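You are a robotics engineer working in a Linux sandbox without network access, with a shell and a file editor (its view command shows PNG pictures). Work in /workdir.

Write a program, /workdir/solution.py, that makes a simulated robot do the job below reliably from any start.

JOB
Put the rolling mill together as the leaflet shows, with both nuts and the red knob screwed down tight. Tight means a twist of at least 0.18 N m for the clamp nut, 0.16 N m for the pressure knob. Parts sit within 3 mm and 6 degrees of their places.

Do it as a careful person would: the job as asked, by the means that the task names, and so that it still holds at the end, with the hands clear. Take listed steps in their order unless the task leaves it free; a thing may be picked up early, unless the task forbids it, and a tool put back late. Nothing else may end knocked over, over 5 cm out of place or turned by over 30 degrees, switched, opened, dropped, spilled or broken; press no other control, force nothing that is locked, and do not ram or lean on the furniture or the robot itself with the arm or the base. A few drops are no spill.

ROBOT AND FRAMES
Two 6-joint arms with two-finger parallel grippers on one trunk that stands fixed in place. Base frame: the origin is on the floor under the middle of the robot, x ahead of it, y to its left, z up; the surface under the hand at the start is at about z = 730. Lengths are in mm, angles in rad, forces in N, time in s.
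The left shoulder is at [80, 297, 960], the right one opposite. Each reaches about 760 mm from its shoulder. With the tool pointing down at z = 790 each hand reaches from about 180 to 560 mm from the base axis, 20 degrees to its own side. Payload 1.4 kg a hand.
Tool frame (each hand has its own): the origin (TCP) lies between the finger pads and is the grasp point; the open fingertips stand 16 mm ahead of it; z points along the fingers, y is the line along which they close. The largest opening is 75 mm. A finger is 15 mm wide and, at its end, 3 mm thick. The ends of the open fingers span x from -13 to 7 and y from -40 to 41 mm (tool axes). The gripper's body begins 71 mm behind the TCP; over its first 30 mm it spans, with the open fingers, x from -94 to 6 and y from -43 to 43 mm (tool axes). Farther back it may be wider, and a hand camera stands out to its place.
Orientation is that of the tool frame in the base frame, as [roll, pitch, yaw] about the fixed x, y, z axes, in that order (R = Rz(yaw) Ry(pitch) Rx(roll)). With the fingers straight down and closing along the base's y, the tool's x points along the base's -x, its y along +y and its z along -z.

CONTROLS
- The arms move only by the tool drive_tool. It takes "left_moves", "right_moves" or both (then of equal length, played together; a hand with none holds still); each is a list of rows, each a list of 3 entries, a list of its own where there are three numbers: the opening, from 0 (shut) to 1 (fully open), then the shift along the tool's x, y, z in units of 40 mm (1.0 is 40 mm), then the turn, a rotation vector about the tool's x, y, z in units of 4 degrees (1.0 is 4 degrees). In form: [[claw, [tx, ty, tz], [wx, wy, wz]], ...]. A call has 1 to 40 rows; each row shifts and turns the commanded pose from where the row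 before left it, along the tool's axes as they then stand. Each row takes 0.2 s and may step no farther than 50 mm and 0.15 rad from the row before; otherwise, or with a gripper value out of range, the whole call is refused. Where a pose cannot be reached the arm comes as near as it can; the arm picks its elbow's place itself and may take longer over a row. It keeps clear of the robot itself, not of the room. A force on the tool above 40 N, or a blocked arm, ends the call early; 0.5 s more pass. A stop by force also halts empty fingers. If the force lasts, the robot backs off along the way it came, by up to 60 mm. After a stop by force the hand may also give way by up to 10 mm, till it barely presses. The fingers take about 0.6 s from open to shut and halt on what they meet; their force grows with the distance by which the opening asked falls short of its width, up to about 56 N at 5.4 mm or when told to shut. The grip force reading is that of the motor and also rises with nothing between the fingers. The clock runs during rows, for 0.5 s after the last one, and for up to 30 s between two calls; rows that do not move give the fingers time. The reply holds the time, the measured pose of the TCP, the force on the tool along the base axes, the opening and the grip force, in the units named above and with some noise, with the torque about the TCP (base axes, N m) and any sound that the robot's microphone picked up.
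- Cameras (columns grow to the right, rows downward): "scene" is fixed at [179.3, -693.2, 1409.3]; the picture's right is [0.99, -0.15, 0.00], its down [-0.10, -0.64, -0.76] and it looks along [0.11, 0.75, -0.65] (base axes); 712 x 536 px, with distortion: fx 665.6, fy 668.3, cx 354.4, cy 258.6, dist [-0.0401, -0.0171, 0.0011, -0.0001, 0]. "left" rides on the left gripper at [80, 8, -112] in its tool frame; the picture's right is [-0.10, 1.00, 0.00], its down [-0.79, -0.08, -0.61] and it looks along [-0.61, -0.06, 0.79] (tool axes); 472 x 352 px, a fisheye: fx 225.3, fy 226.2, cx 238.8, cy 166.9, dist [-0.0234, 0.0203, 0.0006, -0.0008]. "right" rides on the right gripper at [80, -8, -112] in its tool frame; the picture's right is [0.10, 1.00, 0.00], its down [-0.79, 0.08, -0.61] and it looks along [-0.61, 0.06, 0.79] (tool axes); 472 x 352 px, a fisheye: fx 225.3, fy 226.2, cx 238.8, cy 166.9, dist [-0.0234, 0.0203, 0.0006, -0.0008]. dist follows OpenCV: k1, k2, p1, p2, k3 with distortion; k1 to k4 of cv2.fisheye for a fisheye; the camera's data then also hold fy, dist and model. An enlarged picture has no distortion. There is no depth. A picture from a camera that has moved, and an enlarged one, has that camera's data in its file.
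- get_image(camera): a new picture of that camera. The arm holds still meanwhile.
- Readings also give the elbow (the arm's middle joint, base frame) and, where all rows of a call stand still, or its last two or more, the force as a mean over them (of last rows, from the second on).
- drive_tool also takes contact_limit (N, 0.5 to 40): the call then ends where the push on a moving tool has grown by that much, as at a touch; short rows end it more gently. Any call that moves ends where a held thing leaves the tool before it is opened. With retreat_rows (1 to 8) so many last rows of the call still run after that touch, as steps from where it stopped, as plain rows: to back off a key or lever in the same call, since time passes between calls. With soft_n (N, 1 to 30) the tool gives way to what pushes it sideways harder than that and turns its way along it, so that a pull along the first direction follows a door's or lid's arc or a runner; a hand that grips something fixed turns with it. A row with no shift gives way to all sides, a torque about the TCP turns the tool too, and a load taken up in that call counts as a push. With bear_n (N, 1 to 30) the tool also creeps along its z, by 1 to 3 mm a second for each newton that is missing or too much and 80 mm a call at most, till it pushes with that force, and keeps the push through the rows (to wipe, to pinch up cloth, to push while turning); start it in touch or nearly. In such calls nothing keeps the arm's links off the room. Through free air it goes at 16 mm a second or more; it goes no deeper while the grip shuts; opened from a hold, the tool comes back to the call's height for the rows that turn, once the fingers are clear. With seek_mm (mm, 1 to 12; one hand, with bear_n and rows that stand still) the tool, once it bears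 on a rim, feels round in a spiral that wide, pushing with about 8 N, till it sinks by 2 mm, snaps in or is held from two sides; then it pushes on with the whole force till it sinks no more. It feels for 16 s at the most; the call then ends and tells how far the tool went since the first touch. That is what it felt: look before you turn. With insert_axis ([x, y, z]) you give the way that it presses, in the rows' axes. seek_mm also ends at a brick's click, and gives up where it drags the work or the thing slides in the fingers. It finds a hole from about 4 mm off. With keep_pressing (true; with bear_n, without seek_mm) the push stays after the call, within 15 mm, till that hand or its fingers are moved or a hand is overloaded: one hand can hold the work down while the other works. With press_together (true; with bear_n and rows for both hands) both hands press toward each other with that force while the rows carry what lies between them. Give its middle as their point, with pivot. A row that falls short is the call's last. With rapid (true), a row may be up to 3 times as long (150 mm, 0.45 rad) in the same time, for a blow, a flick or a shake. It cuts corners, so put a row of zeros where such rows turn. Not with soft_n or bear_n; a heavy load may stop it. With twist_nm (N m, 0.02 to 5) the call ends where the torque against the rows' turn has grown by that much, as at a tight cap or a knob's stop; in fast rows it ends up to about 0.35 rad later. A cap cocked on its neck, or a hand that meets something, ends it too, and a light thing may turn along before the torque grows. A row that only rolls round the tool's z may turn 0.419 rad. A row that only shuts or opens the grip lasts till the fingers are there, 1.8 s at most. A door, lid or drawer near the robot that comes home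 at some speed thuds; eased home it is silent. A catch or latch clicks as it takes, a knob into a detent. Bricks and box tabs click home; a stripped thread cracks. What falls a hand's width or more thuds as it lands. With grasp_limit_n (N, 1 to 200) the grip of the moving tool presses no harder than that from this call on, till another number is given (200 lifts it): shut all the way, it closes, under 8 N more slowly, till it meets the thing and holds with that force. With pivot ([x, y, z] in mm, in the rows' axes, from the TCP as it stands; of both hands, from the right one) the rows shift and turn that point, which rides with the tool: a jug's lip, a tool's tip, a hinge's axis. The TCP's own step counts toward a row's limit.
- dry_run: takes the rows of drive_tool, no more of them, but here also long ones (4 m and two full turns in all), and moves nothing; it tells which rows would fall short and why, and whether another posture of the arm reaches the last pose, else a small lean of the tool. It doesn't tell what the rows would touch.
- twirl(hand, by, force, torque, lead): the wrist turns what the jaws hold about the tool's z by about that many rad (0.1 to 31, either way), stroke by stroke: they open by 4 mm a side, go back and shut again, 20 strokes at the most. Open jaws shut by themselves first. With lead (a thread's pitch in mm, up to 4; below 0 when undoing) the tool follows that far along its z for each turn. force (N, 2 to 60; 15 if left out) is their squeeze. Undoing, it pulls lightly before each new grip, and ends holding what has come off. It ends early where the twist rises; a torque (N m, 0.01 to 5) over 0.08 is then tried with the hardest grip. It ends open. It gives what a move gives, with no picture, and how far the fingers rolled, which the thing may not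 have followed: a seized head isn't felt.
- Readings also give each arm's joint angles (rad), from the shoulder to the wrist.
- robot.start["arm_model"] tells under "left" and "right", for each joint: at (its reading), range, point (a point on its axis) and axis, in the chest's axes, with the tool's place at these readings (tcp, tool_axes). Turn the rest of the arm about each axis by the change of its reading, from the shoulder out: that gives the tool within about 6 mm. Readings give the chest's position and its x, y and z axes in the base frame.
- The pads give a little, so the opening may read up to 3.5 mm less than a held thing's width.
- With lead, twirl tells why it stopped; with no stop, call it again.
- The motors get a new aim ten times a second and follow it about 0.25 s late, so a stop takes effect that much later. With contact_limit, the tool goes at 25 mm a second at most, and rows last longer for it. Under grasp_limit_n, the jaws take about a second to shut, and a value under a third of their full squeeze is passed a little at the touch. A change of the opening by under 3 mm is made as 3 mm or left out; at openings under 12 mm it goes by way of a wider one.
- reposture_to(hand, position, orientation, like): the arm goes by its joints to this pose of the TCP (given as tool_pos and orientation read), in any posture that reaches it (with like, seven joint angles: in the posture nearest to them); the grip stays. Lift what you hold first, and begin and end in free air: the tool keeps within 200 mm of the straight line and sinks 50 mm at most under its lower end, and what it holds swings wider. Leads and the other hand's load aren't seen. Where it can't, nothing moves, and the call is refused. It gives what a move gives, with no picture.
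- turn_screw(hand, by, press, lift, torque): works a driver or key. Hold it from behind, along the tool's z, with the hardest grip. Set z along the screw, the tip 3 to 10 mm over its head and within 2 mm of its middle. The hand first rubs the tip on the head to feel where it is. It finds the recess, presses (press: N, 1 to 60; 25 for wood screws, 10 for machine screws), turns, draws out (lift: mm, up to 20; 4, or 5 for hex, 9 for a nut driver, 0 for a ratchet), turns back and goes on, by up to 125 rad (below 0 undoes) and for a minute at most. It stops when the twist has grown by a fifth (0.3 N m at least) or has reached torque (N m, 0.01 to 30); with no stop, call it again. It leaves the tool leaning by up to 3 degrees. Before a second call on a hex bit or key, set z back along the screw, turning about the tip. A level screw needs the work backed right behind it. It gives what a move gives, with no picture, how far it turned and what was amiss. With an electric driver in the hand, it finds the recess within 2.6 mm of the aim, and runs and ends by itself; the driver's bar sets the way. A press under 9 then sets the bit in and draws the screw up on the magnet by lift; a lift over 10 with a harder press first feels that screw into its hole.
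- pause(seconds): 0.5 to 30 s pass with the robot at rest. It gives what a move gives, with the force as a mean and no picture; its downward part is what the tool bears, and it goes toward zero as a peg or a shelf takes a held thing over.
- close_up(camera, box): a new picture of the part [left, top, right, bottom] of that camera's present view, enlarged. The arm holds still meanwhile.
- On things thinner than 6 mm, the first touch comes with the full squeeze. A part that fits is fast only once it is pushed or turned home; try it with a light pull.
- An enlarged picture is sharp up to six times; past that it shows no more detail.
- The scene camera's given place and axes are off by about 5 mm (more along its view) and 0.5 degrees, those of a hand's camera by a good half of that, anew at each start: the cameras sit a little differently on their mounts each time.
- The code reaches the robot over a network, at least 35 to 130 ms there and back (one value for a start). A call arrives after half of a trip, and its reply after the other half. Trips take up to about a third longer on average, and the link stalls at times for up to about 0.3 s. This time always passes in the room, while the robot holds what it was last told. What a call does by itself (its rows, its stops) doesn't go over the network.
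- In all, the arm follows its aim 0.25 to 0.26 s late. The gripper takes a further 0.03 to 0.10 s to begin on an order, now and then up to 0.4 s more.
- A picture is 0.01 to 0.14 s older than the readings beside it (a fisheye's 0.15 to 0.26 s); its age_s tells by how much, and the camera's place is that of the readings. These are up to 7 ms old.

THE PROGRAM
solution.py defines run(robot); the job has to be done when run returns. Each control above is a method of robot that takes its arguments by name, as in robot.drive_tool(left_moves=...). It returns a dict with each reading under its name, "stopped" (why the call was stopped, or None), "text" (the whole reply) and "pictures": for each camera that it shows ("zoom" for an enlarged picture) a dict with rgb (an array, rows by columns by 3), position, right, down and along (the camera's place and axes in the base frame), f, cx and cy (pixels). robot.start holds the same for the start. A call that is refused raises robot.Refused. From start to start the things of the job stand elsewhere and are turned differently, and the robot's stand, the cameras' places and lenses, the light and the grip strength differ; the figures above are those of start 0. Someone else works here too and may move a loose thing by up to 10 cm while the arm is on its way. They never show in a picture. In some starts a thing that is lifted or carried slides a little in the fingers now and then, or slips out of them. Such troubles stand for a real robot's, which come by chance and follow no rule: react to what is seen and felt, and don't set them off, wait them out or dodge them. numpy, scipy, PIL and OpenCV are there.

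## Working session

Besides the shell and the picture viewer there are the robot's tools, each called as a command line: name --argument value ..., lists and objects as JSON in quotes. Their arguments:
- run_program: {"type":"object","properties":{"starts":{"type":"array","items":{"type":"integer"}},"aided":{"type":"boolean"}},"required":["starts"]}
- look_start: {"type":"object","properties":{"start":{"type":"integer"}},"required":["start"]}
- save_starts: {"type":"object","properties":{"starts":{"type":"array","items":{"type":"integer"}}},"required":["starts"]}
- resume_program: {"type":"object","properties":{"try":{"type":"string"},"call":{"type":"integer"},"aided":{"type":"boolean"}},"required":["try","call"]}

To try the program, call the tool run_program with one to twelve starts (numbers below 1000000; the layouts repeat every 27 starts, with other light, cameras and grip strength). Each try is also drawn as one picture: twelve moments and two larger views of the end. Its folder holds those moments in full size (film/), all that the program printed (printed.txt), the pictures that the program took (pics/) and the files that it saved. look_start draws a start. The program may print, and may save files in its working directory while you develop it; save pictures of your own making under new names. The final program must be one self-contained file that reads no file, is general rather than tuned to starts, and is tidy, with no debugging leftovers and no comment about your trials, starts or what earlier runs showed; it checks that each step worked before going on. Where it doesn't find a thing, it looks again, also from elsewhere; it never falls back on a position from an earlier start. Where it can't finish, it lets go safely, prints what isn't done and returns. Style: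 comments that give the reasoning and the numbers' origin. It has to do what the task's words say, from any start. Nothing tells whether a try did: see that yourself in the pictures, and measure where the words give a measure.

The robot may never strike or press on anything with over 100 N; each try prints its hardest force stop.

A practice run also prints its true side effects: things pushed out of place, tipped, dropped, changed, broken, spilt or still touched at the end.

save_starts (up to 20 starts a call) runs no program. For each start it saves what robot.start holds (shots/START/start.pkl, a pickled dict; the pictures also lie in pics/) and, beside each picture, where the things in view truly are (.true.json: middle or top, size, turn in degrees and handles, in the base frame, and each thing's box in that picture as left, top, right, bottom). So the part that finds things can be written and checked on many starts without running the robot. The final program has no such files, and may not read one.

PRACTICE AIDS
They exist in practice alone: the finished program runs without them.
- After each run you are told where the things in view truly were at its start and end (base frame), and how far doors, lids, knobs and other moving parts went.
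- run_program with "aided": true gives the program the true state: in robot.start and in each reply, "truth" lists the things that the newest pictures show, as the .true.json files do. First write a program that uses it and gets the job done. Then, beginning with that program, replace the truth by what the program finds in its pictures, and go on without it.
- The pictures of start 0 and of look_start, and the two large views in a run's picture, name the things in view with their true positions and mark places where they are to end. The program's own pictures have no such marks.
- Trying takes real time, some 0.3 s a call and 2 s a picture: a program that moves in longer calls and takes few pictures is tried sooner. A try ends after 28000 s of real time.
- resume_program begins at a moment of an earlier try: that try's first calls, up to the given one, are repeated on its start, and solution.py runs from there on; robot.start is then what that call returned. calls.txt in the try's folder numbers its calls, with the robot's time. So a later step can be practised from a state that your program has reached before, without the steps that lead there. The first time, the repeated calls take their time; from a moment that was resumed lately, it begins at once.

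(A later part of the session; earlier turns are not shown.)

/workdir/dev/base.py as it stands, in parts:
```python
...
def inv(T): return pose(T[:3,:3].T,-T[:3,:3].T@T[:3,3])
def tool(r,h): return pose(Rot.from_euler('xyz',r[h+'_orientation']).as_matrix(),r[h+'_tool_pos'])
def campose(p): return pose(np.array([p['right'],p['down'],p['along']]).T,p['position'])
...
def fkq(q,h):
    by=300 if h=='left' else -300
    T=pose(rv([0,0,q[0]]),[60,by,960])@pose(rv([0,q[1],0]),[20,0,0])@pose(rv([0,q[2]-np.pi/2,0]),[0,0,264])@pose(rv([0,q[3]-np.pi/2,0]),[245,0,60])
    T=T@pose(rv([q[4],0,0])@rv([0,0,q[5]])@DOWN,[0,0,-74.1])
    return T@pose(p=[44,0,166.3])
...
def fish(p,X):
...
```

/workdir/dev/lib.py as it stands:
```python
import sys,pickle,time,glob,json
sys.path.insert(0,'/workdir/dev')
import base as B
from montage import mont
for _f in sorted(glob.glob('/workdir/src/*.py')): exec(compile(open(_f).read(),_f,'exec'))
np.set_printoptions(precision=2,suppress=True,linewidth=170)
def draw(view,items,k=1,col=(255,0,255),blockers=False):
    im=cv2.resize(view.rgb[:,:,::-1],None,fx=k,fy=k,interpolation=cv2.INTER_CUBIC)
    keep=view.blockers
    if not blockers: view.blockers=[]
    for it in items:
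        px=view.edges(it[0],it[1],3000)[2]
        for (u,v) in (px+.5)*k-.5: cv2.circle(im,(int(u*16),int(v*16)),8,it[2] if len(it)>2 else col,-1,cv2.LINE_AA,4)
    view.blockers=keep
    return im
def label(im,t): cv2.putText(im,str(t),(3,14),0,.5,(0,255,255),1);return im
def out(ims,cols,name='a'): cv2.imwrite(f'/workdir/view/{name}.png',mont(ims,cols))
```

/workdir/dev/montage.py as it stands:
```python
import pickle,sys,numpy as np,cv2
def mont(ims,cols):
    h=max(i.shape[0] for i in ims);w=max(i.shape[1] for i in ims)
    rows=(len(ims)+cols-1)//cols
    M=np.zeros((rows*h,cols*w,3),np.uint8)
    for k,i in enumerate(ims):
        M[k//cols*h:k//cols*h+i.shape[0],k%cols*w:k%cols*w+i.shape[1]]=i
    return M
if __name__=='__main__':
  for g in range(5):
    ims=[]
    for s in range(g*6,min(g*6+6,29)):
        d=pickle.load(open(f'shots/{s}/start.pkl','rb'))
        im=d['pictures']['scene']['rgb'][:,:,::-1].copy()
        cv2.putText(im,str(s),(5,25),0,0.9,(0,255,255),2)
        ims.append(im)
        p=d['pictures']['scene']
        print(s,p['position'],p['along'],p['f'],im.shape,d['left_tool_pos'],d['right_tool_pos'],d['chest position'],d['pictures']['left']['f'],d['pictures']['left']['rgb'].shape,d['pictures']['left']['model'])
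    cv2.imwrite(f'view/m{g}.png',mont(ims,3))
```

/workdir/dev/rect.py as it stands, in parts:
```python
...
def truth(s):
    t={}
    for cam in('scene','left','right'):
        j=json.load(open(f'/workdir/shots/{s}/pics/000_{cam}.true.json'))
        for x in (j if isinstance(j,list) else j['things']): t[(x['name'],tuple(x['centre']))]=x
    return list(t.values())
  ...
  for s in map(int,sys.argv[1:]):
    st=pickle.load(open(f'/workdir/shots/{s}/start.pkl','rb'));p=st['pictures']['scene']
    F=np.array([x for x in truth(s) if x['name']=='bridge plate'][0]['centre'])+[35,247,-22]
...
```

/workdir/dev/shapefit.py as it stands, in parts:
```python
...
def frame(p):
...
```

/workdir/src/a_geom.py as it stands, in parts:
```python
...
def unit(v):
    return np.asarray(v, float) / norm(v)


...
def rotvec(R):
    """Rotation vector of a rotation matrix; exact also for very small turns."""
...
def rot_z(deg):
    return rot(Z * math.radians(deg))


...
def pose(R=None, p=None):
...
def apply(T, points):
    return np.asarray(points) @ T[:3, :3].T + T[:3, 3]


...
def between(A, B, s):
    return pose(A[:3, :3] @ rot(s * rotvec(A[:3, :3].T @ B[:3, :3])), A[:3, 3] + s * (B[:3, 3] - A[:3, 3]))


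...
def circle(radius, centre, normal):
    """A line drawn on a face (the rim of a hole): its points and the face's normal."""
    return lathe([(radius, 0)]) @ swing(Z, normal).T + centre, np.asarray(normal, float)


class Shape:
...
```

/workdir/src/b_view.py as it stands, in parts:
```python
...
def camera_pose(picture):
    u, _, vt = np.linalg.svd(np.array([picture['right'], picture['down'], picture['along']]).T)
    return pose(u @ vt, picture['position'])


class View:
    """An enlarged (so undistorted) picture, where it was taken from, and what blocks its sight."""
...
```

View /workdir/view/a.png

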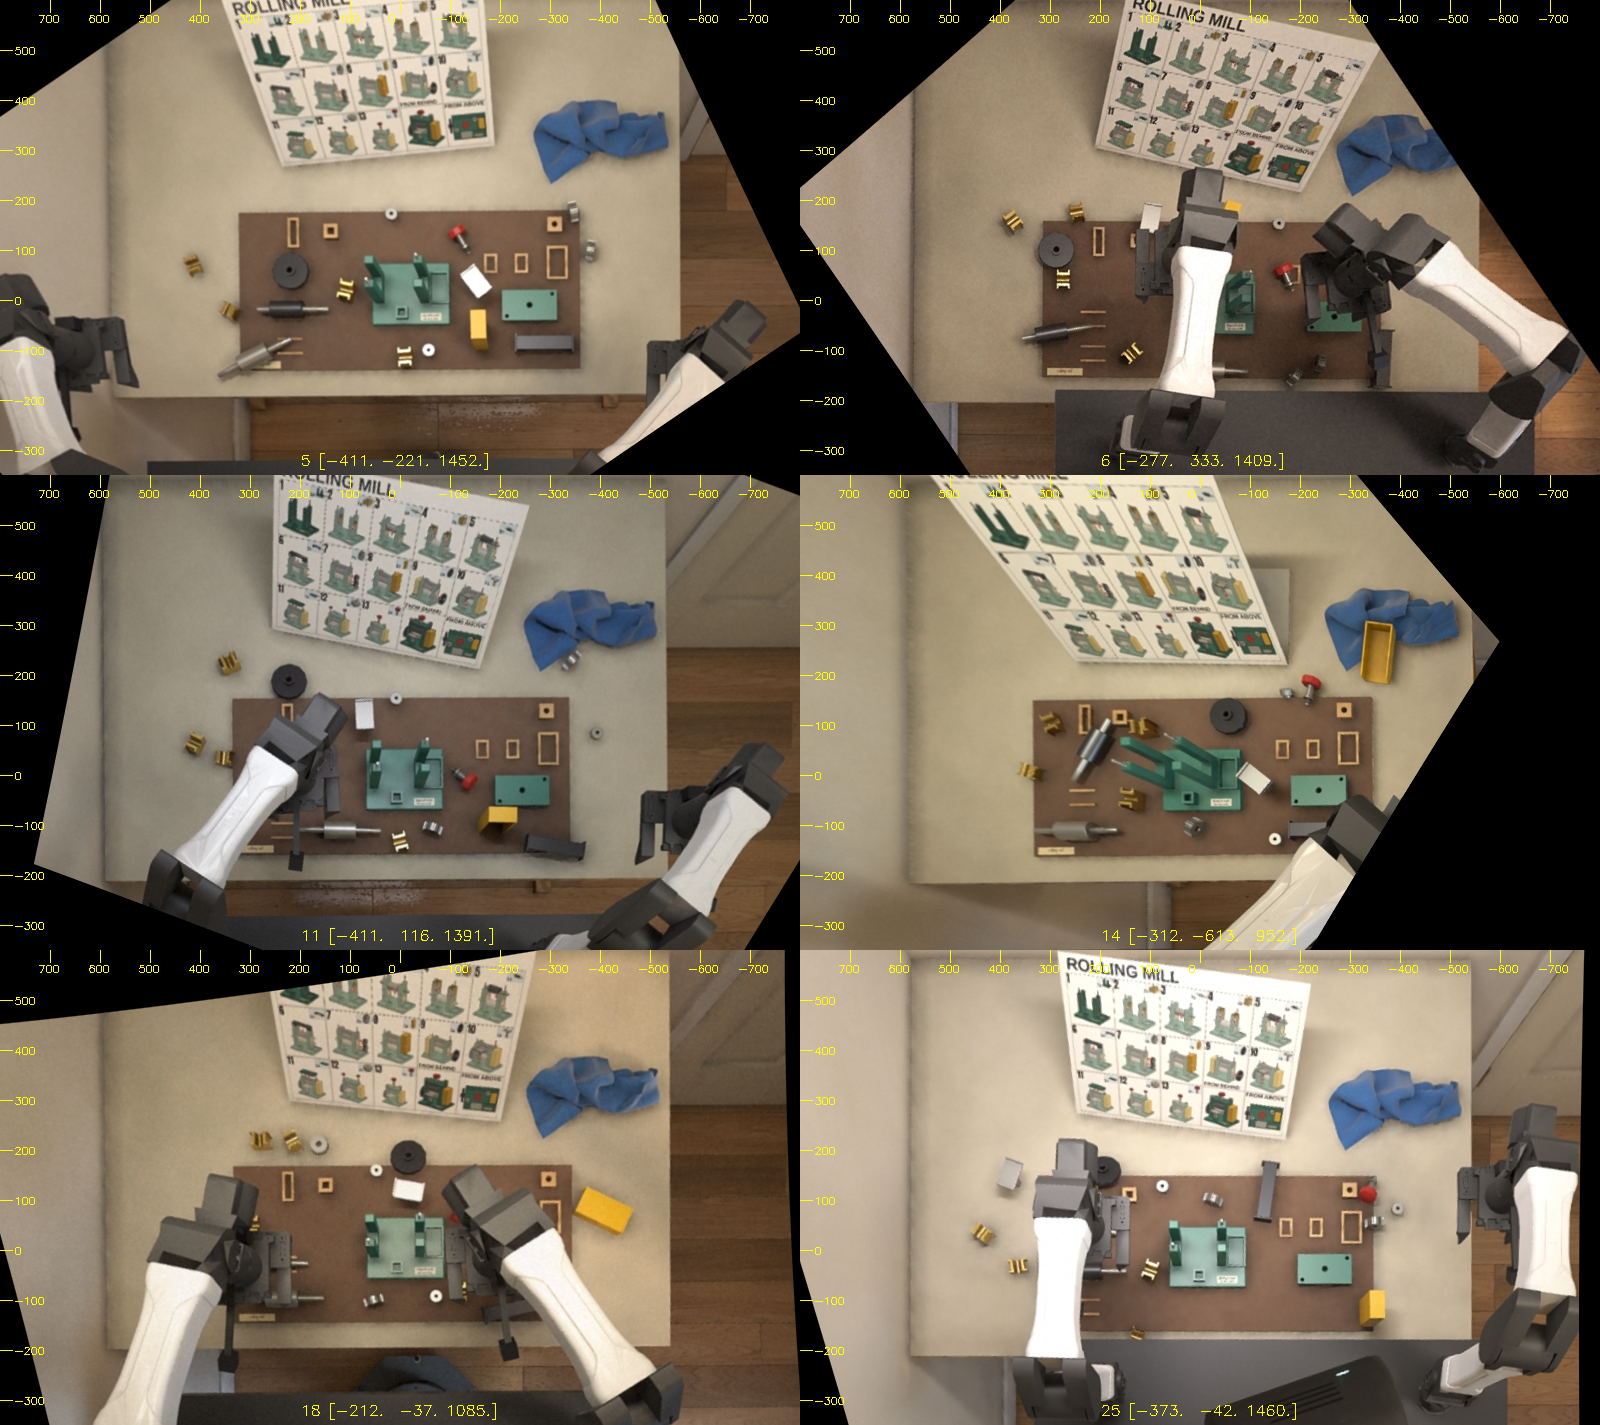

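```bash
cd /workdir
cat > src/d_robot.py <<'E'


# ----------------------------------------------------------------------------------------------
# The arms.  Joints are [yaw, shoulder, elbow, wrist pitch, wrist swing, roll]; lengths and limits
# are those of robot.start["arm_model"].
# ----------------------------------------------------------------------------------------------

LIMITS = np.array([[-2.0, -1.536, 0.35, -1.536, -1.536, -2.059], [2.0, 2.059, 3.054, 1.536, 1.536, 2.059]])
UPPER_ARM, FOREARM, FOREARM_BEND, WRIST_LINK = 264.0, math.hypot(245, 60), math.atan2(60, 245), 74.1
WRIST_TO_TCP = np.array([44, 0, 166.3])
DOWN = np.diag([-1.0, 1.0, -1.0])
FULL_OPENING = 75.0
# How far each moving joint trails its command (rad), measured by driving it to and fro.
FRICTION = np.array([7, 21.5, 17, 12, 15, 13]) * 1e-3
# Newton metres that bend each joint by a radian: they give the sag under a load.
SPRING = np.array([80, 80, 80, 10, 10, 10])


def turns_about(axis, angle):
    R = np.zeros(np.shape(angle) + (3, 3))
    i, j = (axis + 1) % 3, (axis + 2) % 3
    R[..., axis, axis] = 1
    R[..., i, i] = R[..., j, j] = np.cos(angle)
    R[..., j, i], R[..., i, j] = np.sin(angle), -np.sin(angle)
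    return R


def forward(q, side):
    """Tool poses for joint angles (one set or many), and the elbow, wrist pitch axis and wrist."""
    yaw, shoulder, elbow, pitch, sway, roll = np.moveaxis(np.asarray(q), -1, 0)
    fore, tilt = shoulder + elbow - FOREARM_BEND, shoulder + elbow + pitch - np.pi
    out = np.cumsum([20 + UPPER_ARM * np.sin(shoulder), FOREARM * np.sin(fore), -WRIST_LINK * np.sin(tilt)], 0)
    up = np.cumsum([960 + UPPER_ARM * np.cos(shoulder), FOREARM * np.cos(fore), -WRIST_LINK * np.cos(tilt)], 0)
    places = np.stack([60 + out * np.cos(yaw), 300 * side + out * np.sin(yaw), up], -1)
    T = np.zeros(np.shape(yaw) + (4, 4))
    T[..., :3, :3] = turns_about(2, yaw) @ turns_about(1, tilt) @ turns_about(0, sway) @ turns_about(2, roll) @ DOWN
    T[..., :3, 3], T[..., 3, 3] = places[2] + T[..., :3, :3] @ WRIST_TO_TCP, 1
    return T, places


def backward(T, side):
    """Joint angles, elbow up, for tool poses (one or many); NaN where the arm is too short."""
    wrist = T[..., :3, 3] - T[..., :3, :3] @ WRIST_TO_TCP - [60, 300 * side, 960]
    yaw = np.arctan2(wrist[..., 1], wrist[..., 0])
    M = turns_about(2, -yaw) @ T[..., :3, :3] @ DOWN
    tilt = np.arctan2(M[..., 0, 2], M[..., 2, 2])
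    out = np.hypot(wrist[..., 0], wrist[..., 1]) - 20 + WRIST_LINK * np.sin(tilt)
    up = wrist[..., 2] + WRIST_LINK * np.cos(tilt)
    with np.errstate(invalid='ignore'):
        bend = np.arccos((out ** 2 + up ** 2 - UPPER_ARM ** 2 - FOREARM ** 2) / (2 * UPPER_ARM * FOREARM))
    shoulder = np.arctan2(out, up) - np.arctan2(FOREARM * np.sin(bend), UPPER_ARM + FOREARM * np.cos(bend))
    pitch = (tilt - shoulder - bend - FOREARM_BEND) % (2 * np.pi) - np.pi
    return np.stack([yaw, shoulder, bend + FOREARM_BEND, pitch, -np.arcsin(np.clip(M[..., 1, 2], -1, 1)),
                     np.arctan2(M[..., 1, 0], M[..., 1, 1])], -1)


def joint_room(q):
    """Least distance (rad) of any joint from its limits; -1 where there is no solution."""
    return np.nan_to_num(np.minimum(q - LIMITS[0], LIMITS[1] - q).min(-1), nan=-1.0)


# ----------------------------------------------------------------------------------------------
# The gripper, in its tool frame, measured from close-up pictures.  A finger is a wedge; each row
# below is a cut through it: z, least x, most x, inner face and back (from the middle of the pad).
# ----------------------------------------------------------------------------------------------

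FINGER_CUTS = np.array([(16, -3, 4.9, -0.3, 2.3), (14.7, -5.3, 6.5, -0.2, 2.8), (-5, -23.2, 6.5, 0.7, 5.8),
                        (-18, -34.5, 6.5, 1.3, 9.4), (-30, -44.7, 6.5, 1.8, 14.7), (-45, -62.7, 6.5, 2.5, 21),
                        (-55, -94, 6.5, 3, 24.2), (-63, -94, 6.5, 3.3, 24.2)])
GRIPPER_BODY = Shape([box(-94, 6, -43, 43, -101, -71), box(-90, 8, -38, 38, -71, -62)], step=50)


def finger_pieces(side, opening=0.0):
    cuts = [box(x0, x1, side * (y0 + opening / 2), side * (y1 + opening / 2), z, z) for z, x0, x1, y0, y1 in FINGER_CUTS]
    return [np.vstack(cuts[:3])] + [np.vstack(cuts[k:k + 2]) for k in range(2, len(cuts) - 1)]


def finger_cut(z):
    return [np.interp(z, FINGER_CUTS[::-1, 0], FINGER_CUTS[::-1, k]) for k in range(1, 5)]


def gripper_skin():
    """Balls (x, y, z, radius, side of the finger they move with) that cover the gripper and its camera."""
    balls = []
    for z in np.r_[16, 14.7, 11:-20:-4, -24:-63:-6.5]:
        x0, x1, y0, y1 = finger_cut(z)
        across = np.linspace(x0, x1, 2 + int((x1 - x0) / (4 if z > -20 else 7)))
        rim = [(x, y) for x in across for y in (y0, y1)] + [(x, (y0 + y1) / 2) for x in (x0, x1) if y1 - y0 > 8]
        balls += [(x, s * y, z, 0, s) for x, y in rim for s in BOTH]
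    balls += [(x, y, -66, 6, 0) for x in np.linspace(-87, 2, 9) for y in np.linspace(-36, 36, 7)]
    balls += [(x, y, -87, 14, 0) for x in np.linspace(-82, -6, 5) for y in (-31, -10, 10, 31)]
    balls += [(-44, 0, z, 33, 0) for z in (-115, -135, -155)]
    balls += [(x, 0, -122, 10, 0) for x in np.arange(-5, 70, 12)] + [(84, y, -118, 22, 0) for y in (-7, 7)]
    return np.array(balls, float)


FINGERS = {side: Shape(finger_pieces(side), step=50) for side in BOTH}
SKIN = gripper_skin()


def gripper_balls(opening):
    return SKIN[:, :3] + np.outer(SKIN[:, 4], Y * opening / 2), SKIN[:, 3]


class Setback(Exception):
    """Something did not go as planned; the step is thought over and tried again."""


class Arm:
    """One arm with its camera.  Poses are in the mill's frame, joint angles are as the motors read them."""

    def __init__(self, robot, name):
        self.robot, self.name, self.side = robot, name, 1 if name == 'left' else -1
        self.note(robot.start)
        self.aim, self.aim_known = self.reading, True       # rows build on the commanded pose
        self.lens = robot.start['pictures'][name]
        self.given_mount = inv(self.reading) @ camera_pose(self.lens)
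        self.base, self.offsets, self.mount = np.eye(4), np.zeros(6), self.given_mount
        self.asked_opening, self.sag = FULL_OPENING, np.zeros(6)
        self.held = None

    def note(self, reply):
        roll, pitch, yaw = reply[self.name + '_orientation']
        self.reading = pose(rot(Z * yaw) @ rot(Y * pitch) @ rot(X * roll), reply[self.name + '_tool_pos'])
        self.q = backward(self.reading, self.side)
        self.opening, self.reply = reply[self.name + '_width'], reply

    def tool(self, q=None):
        return self.base @ forward((self.q if q is None else q) + self.offsets, self.side)[0]

    def reach(self, T):
        return backward(inv(self.base) @ T, self.side) - self.offsets

    def link_balls(self, q):
        """Centres and radii of balls that cover the upper arm, the forearm and the wrist."""
        elbow, pitch, wrist = forward(q + self.offsets, self.side)[1]
        shoulder = np.array([60, 300 * self.side, 960])
        back = unit((wrist - shoulder) * [1, 1, 0])
        back -= (back @ (pitch - wrist)) * (pitch - wrist) / WRIST_LINK ** 2
        centres = np.vstack([np.linspace(shoulder, elbow, 5)[1:], np.linspace(elbow, pitch, 7)[1:],
                             wrist + np.outer([0, 45], unit(back))])
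        return apply(self.base, centres), np.array([50, 50, 50, 65, 60, 50, 45, 45, 45, 48, 40, 38])

    # -- moving

    def drive(self, commands, **options):
        """Sends joint commands, one for each 0.2 s.  The robot rounds rows to two decimals; so does this."""
        rows = []
        for goal in forward(np.array(commands), self.side)[0]:
            distance, angle = gap(self.aim, goal)
            for left in range(max(1, math.ceil(distance / 48), math.ceil(angle / 8.2)), 0, -1):
                step = inv(self.aim) @ between(self.aim, goal, 1 / left)
                shift, turn = np.round(step[:3, 3] / 40, 2), np.round(np.degrees(rotvec(step[:3, :3])) / 4, 2)
                self.aim = self.aim @ pose(rot(np.radians(4 * turn)), 40 * shift)
                rows.append([self.asked_opening / FULL_OPENING, shift.tolist(), turn.tolist()])
        for first in range(0, len(rows), 40):
            self.note(self.robot.drive_tool(**{self.name + '_moves': rows[first:first + 40]}, **options))
            if self.reply['stopped']:
                self.lose_aim()
                raise Setback(f'the {self.name} arm was stopped: {self.reply["stopped"]}')

    def lose_aim(self):
        """After a stop, or a move that the robot steered itself, the commanded pose is only roughly known."""
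        self.aim, self.aim_known = forward(self.q + self.sag, self.side)[0], False

    def regain_aim(self):
        """In free air: a move to a pose given outright makes the commanded pose known again."""
        if not self.aim_known:
            T = forward(np.clip(self.q + self.sag, LIMITS[0] + 0.02, LIMITS[1] - 0.02), self.side)[0]
            angles = [math.atan2(T[2, 1], T[2, 2]), -math.asin(T[2, 0]), math.atan2(T[1, 0], T[0, 0])]
            self.note(self.robot.reposture_to(hand=self.name, position=T[:3, 3].tolist(), orientation=angles,
                                              like=self.reply[self.name + '_joint angles']))
            self.aim, self.aim_known = T, True

    def follow(self, path, **options):
        """Runs along joint angles; each joint's command leads by what its friction holds it back."""
        path = np.vstack([self.q, path])
        k = np.arange(1, len(path))
        trend = path[np.minimum(k + 1, len(path) - 1)] - path[np.maximum(k - 3, 0)]
        commands = path[1:] + self.sag + FRICTION * np.clip(trend / 0.004, -1, 1)
        self.drive(np.clip(commands, LIMITS[0] + 0.005, LIMITS[1] - 0.005), **options)

    def line(self, goal, step=8.0, start=None):
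        """Joint angles along the straight way to a tool pose, step mm (or step / 3 degrees) apart."""
        start = self.tool() if start is None else start
        distance, angle = gap(start, goal)
        n = max(2, math.ceil(max(distance, 3 * angle) / step))
        path = self.reach(np.array([between(start, goal, k / n) for k in range(1, n + 1)]))
        if joint_room(path).min() < -0.02 or abs(np.diff(path, axis=0)).max() > 0.5:
            raise Setback(f'the {self.name} arm cannot follow a straight line there')
        return path

    def glide(self, goal, step=8.0):
        self.follow(self.line(goal, step))

    def settle(self, goal, swings=7, size=1.7):
        """Comes to rest within about 0.5 mm of a pose, where plain moves stick up to 10 mm off.

        The joints swing about the goal with fading strokes, so friction cannot hold them to one side.
        What error stays is sag, and is allowed for from then on."""
        q = self.line(goal)[-1]
        n = 4 * swings
        wave = np.r_[0, np.linspace(size, 0.7, n) * np.sin(np.arange(1, n + 1) * np.pi / 2), 0]
        # Neighbouring joints swing against each other, which keeps the tool's own swing small.
        self.drive(q + self.sag + np.outer(wave, FRICTION * [1, 1, -1, -1, -1, 1]))
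        self.sag += 0.7 * np.clip(q - self.q, -0.05, 0.05)

    def jaws(self, opening, rows=4):
        """Sets the opening (mm) with the arm at rest and its springs slack."""
        self.asked_opening = float(np.clip(opening, 0, FULL_OPENING))
        self.drive([self.q + self.sag] * rows)

    def yielding(self, point, force, q=None):
        """How far the joints give under a force (N) that acts on the tool at a point."""
        q = self.q if q is None else q
        local = apply(inv(self.tool(q)), point)
        moved = self.tool(q + 1e-4 * np.eye(6)) @ np.r_[local, 1]
        return (moved[:, :3] - point) / 1e-4 / 1000 @ force / SPRING

    # -- seeing

    def camera(self, q=None):
        return self.tool(q) @ self.mount

    def blockers(self, T=None):
        T = self.tool() if T is None else T
        return [(GRIPPER_BODY, T)] + [(FINGERS[s], T @ pose(p=Y * s * self.opening / 2)) for s in BOTH]

    def fisheye(self, points, q=None):
        """Where points fall in the camera's plain picture (its small distortion does not matter here)."""
        x = apply(inv(self.camera(q)), points)
        sideways = norm(x[:, :2], axis=1, keepdims=True) + 1e-9
        return self.lens['f'] * np.arctan2(sideways, x[:, 2:]) * x[:, :2] / sideways + [self.lens['cx'], self.lens['cy']]

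    def look(self, points, widest=300):
        """An enlarged picture that just holds the points."""
        pixels = self.fisheye(np.asarray(points))
        size = np.array(self.lens['rgb'].shape[1::-1])
        low, high = np.clip(pixels.min(0), 0, size - 1), np.clip(pixels.max(0), 0, size - 1)
        half = np.clip((high - low) / 2, 30, widest / 2)
        middle = np.clip((low + high) / 2, half, size - 1 - half)
        corners = np.r_[middle - half, middle + half].round().astype(int).tolist()
        picture = self.robot.close_up(camera=self.name, box=corners)['pictures']['zoom']
        view = View(picture)
        view.q, view.opening = backward(view.T @ inv(self.given_mount), self.side), self.opening
        self.place_view(view)
        return view

    def place_view(self, view):
        """Gives a view the pose that the present calibration says it was taken from."""
        T = self.tool(view.q)
        view.T = T @ self.mount
        view.blockers = [(GRIPPER_BODY, T)] + [(FINGERS[s], T @ pose(p=Y * s * view.opening / 2)) for s in BOTH]
E
python - <<'E'
import sys;sys.path.insert(0,'/workdir/dev')
from lib import *
rng=np.random.default_rng(0);q=rng.uniform(LIMITS[0],LIMITS[1],(1000,6))*[.5,.5,1,1,1,1]
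T=forward(q,1)[0];print(abs(T[5]-B.fkq(q[5],'left')).max(),np.nanmedian(abs(backward(T,1)-q)),(abs(backward(T,1)-q).max(1)<1e-6).mean(),len(SKIN))
E
```

```text
1.1368683772161603e-13 2.220446049250313e-16 0.92 691
```

```bash
cd /workdir/dev && cat > bench.py <<'E'
from lib import *
ims=[]
def wire(im,p,pts,col,k):
    P=np.array(pts)
    for i in range(8):
        for j in range(i):
            if bin(i^j).count('1')==1:
                uv=B.fish(p,np.linspace(P[i],P[j],30))*k
                C=B.campose(p);ok=(np.linspace(P[i],P[j],30)-C[:3,3])@C[:3,2]>200
                for u in uv[ok]:
                    if abs(u).max()<5000: cv2.circle(im,(int(u[0]),int(u[1])),1,col,-1)
for s in (23,21,0,4):
    p=pickle.load(open(f'/workdir/shots/{s}/start.pkl','rb'))['pictures']['scene'];k=1.3
    im=cv2.resize((255*(p['rgb'][:,:,::-1]/255.)**.6).astype(np.uint8),None,fx=k,fy=k)
    wire(im,p,box(-100,157,-400,400,860,893),(0,0,255),k);ims.append(im)
out(ims,2)
E
python bench.py
```

```text
(no output)
```

View /workdir/view/a.png

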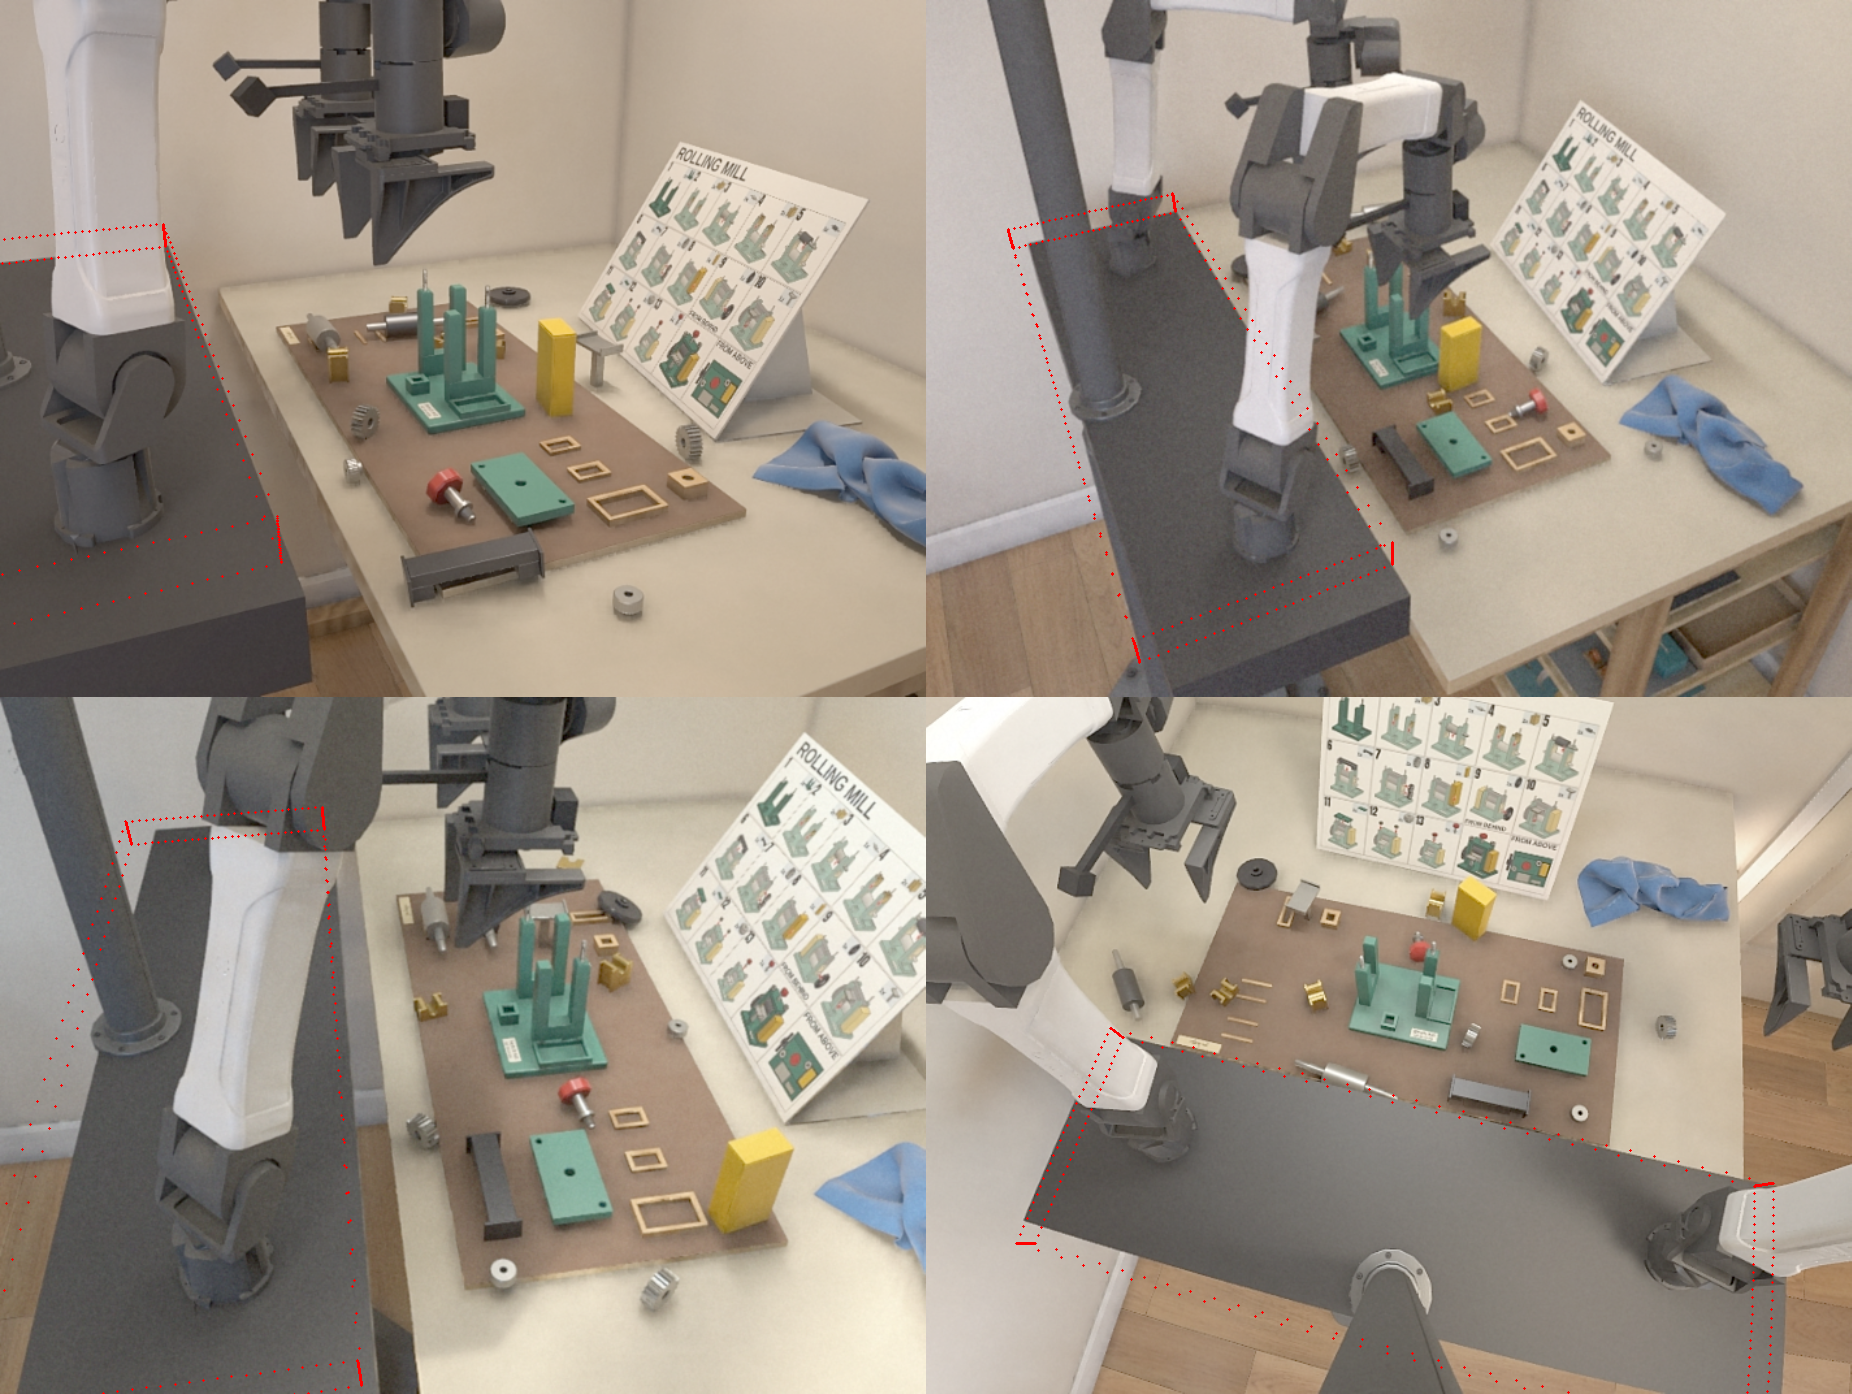

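```bash
cd /workdir/dev && cat > tri.py <<'E'
from lib import *
from rect import truth
from scipy.optimize import least_squares
P={s:pickle.load(open(f'/workdir/shots/{s}/start.pkl','rb'))['pictures']['scene'] for s in (23,21,0,4)}
O={23:(0,0),21:(926,0),0:(0,697),4:(926,697)}
def tri(obs):
    f=lambda X:np.concatenate([B.fish(P[s],X)[0]-(np.array(u)-O[s])/1.3 for s,u in obs.items()])
    r=least_squares(f,[100,0,850.]);print(r.x,abs(r.fun).max())
tri({23:(303,596),21:(1410,597),4:(1783,1190)});tri({23:(311,682),21:(1411,636)});tri({21:(1029,246),0:(155,830),4:(1024,1220)});tri({21:(1106,398),0:(135,1024),4:(1390,1285)})
# leaflet: foot right, top right, top left from two views each, in frame coords
for s,pts in ((23,dict(fr=(714,438),fl=(577,316),tr=(867,199),tl=(676,141))),(21,dict(fr=(1606,381),fl=(1489,246),tr=(1725,213),tl=(1579,100)))):
    F=np.array([x for x in truth(s) if x['name']=='bridge plate'][0]['centre'])+[35,247,-13]
    def f(x,raw=0):
        R=rot_z(x[2]);C=lambda a,b:R@[b*np.cos(np.radians(x[5]))*x[4],a*x[3]/2,b*np.sin(np.radians(x[5]))*x[4]]+[x[0],x[1],-9]+F
        return np.concatenate([B.fish(P[s],C(a,b))[0]-(np.array(pts[k])-O[s])/1.3 for k,(a,b) in dict(fr=(-1,0),fl=(1,0),tr=(-1,1),tl=(1,1)).items()])
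    r=least_squares(f,[250,0,0,420,297,55]);print(s,r.x,abs(r.fun).max())
E
python tri.py
```

```text
[ 160.59 -437.36  858.98] 4.298375192135552
[ 159.56 -445.03  803.26] 2.8453254475742256
[-77.47 428.28 855.56] 5.2120440463357625
[-42.17  -1.53 861.36] 6.906670103326178
23 [255.76  -1.8   -8.18 417.82 300.48  60.43] 0.9363217202019314
21 [258.71 -21.67  -6.33 406.49 294.53  60.19] 0.5622819984592979
```

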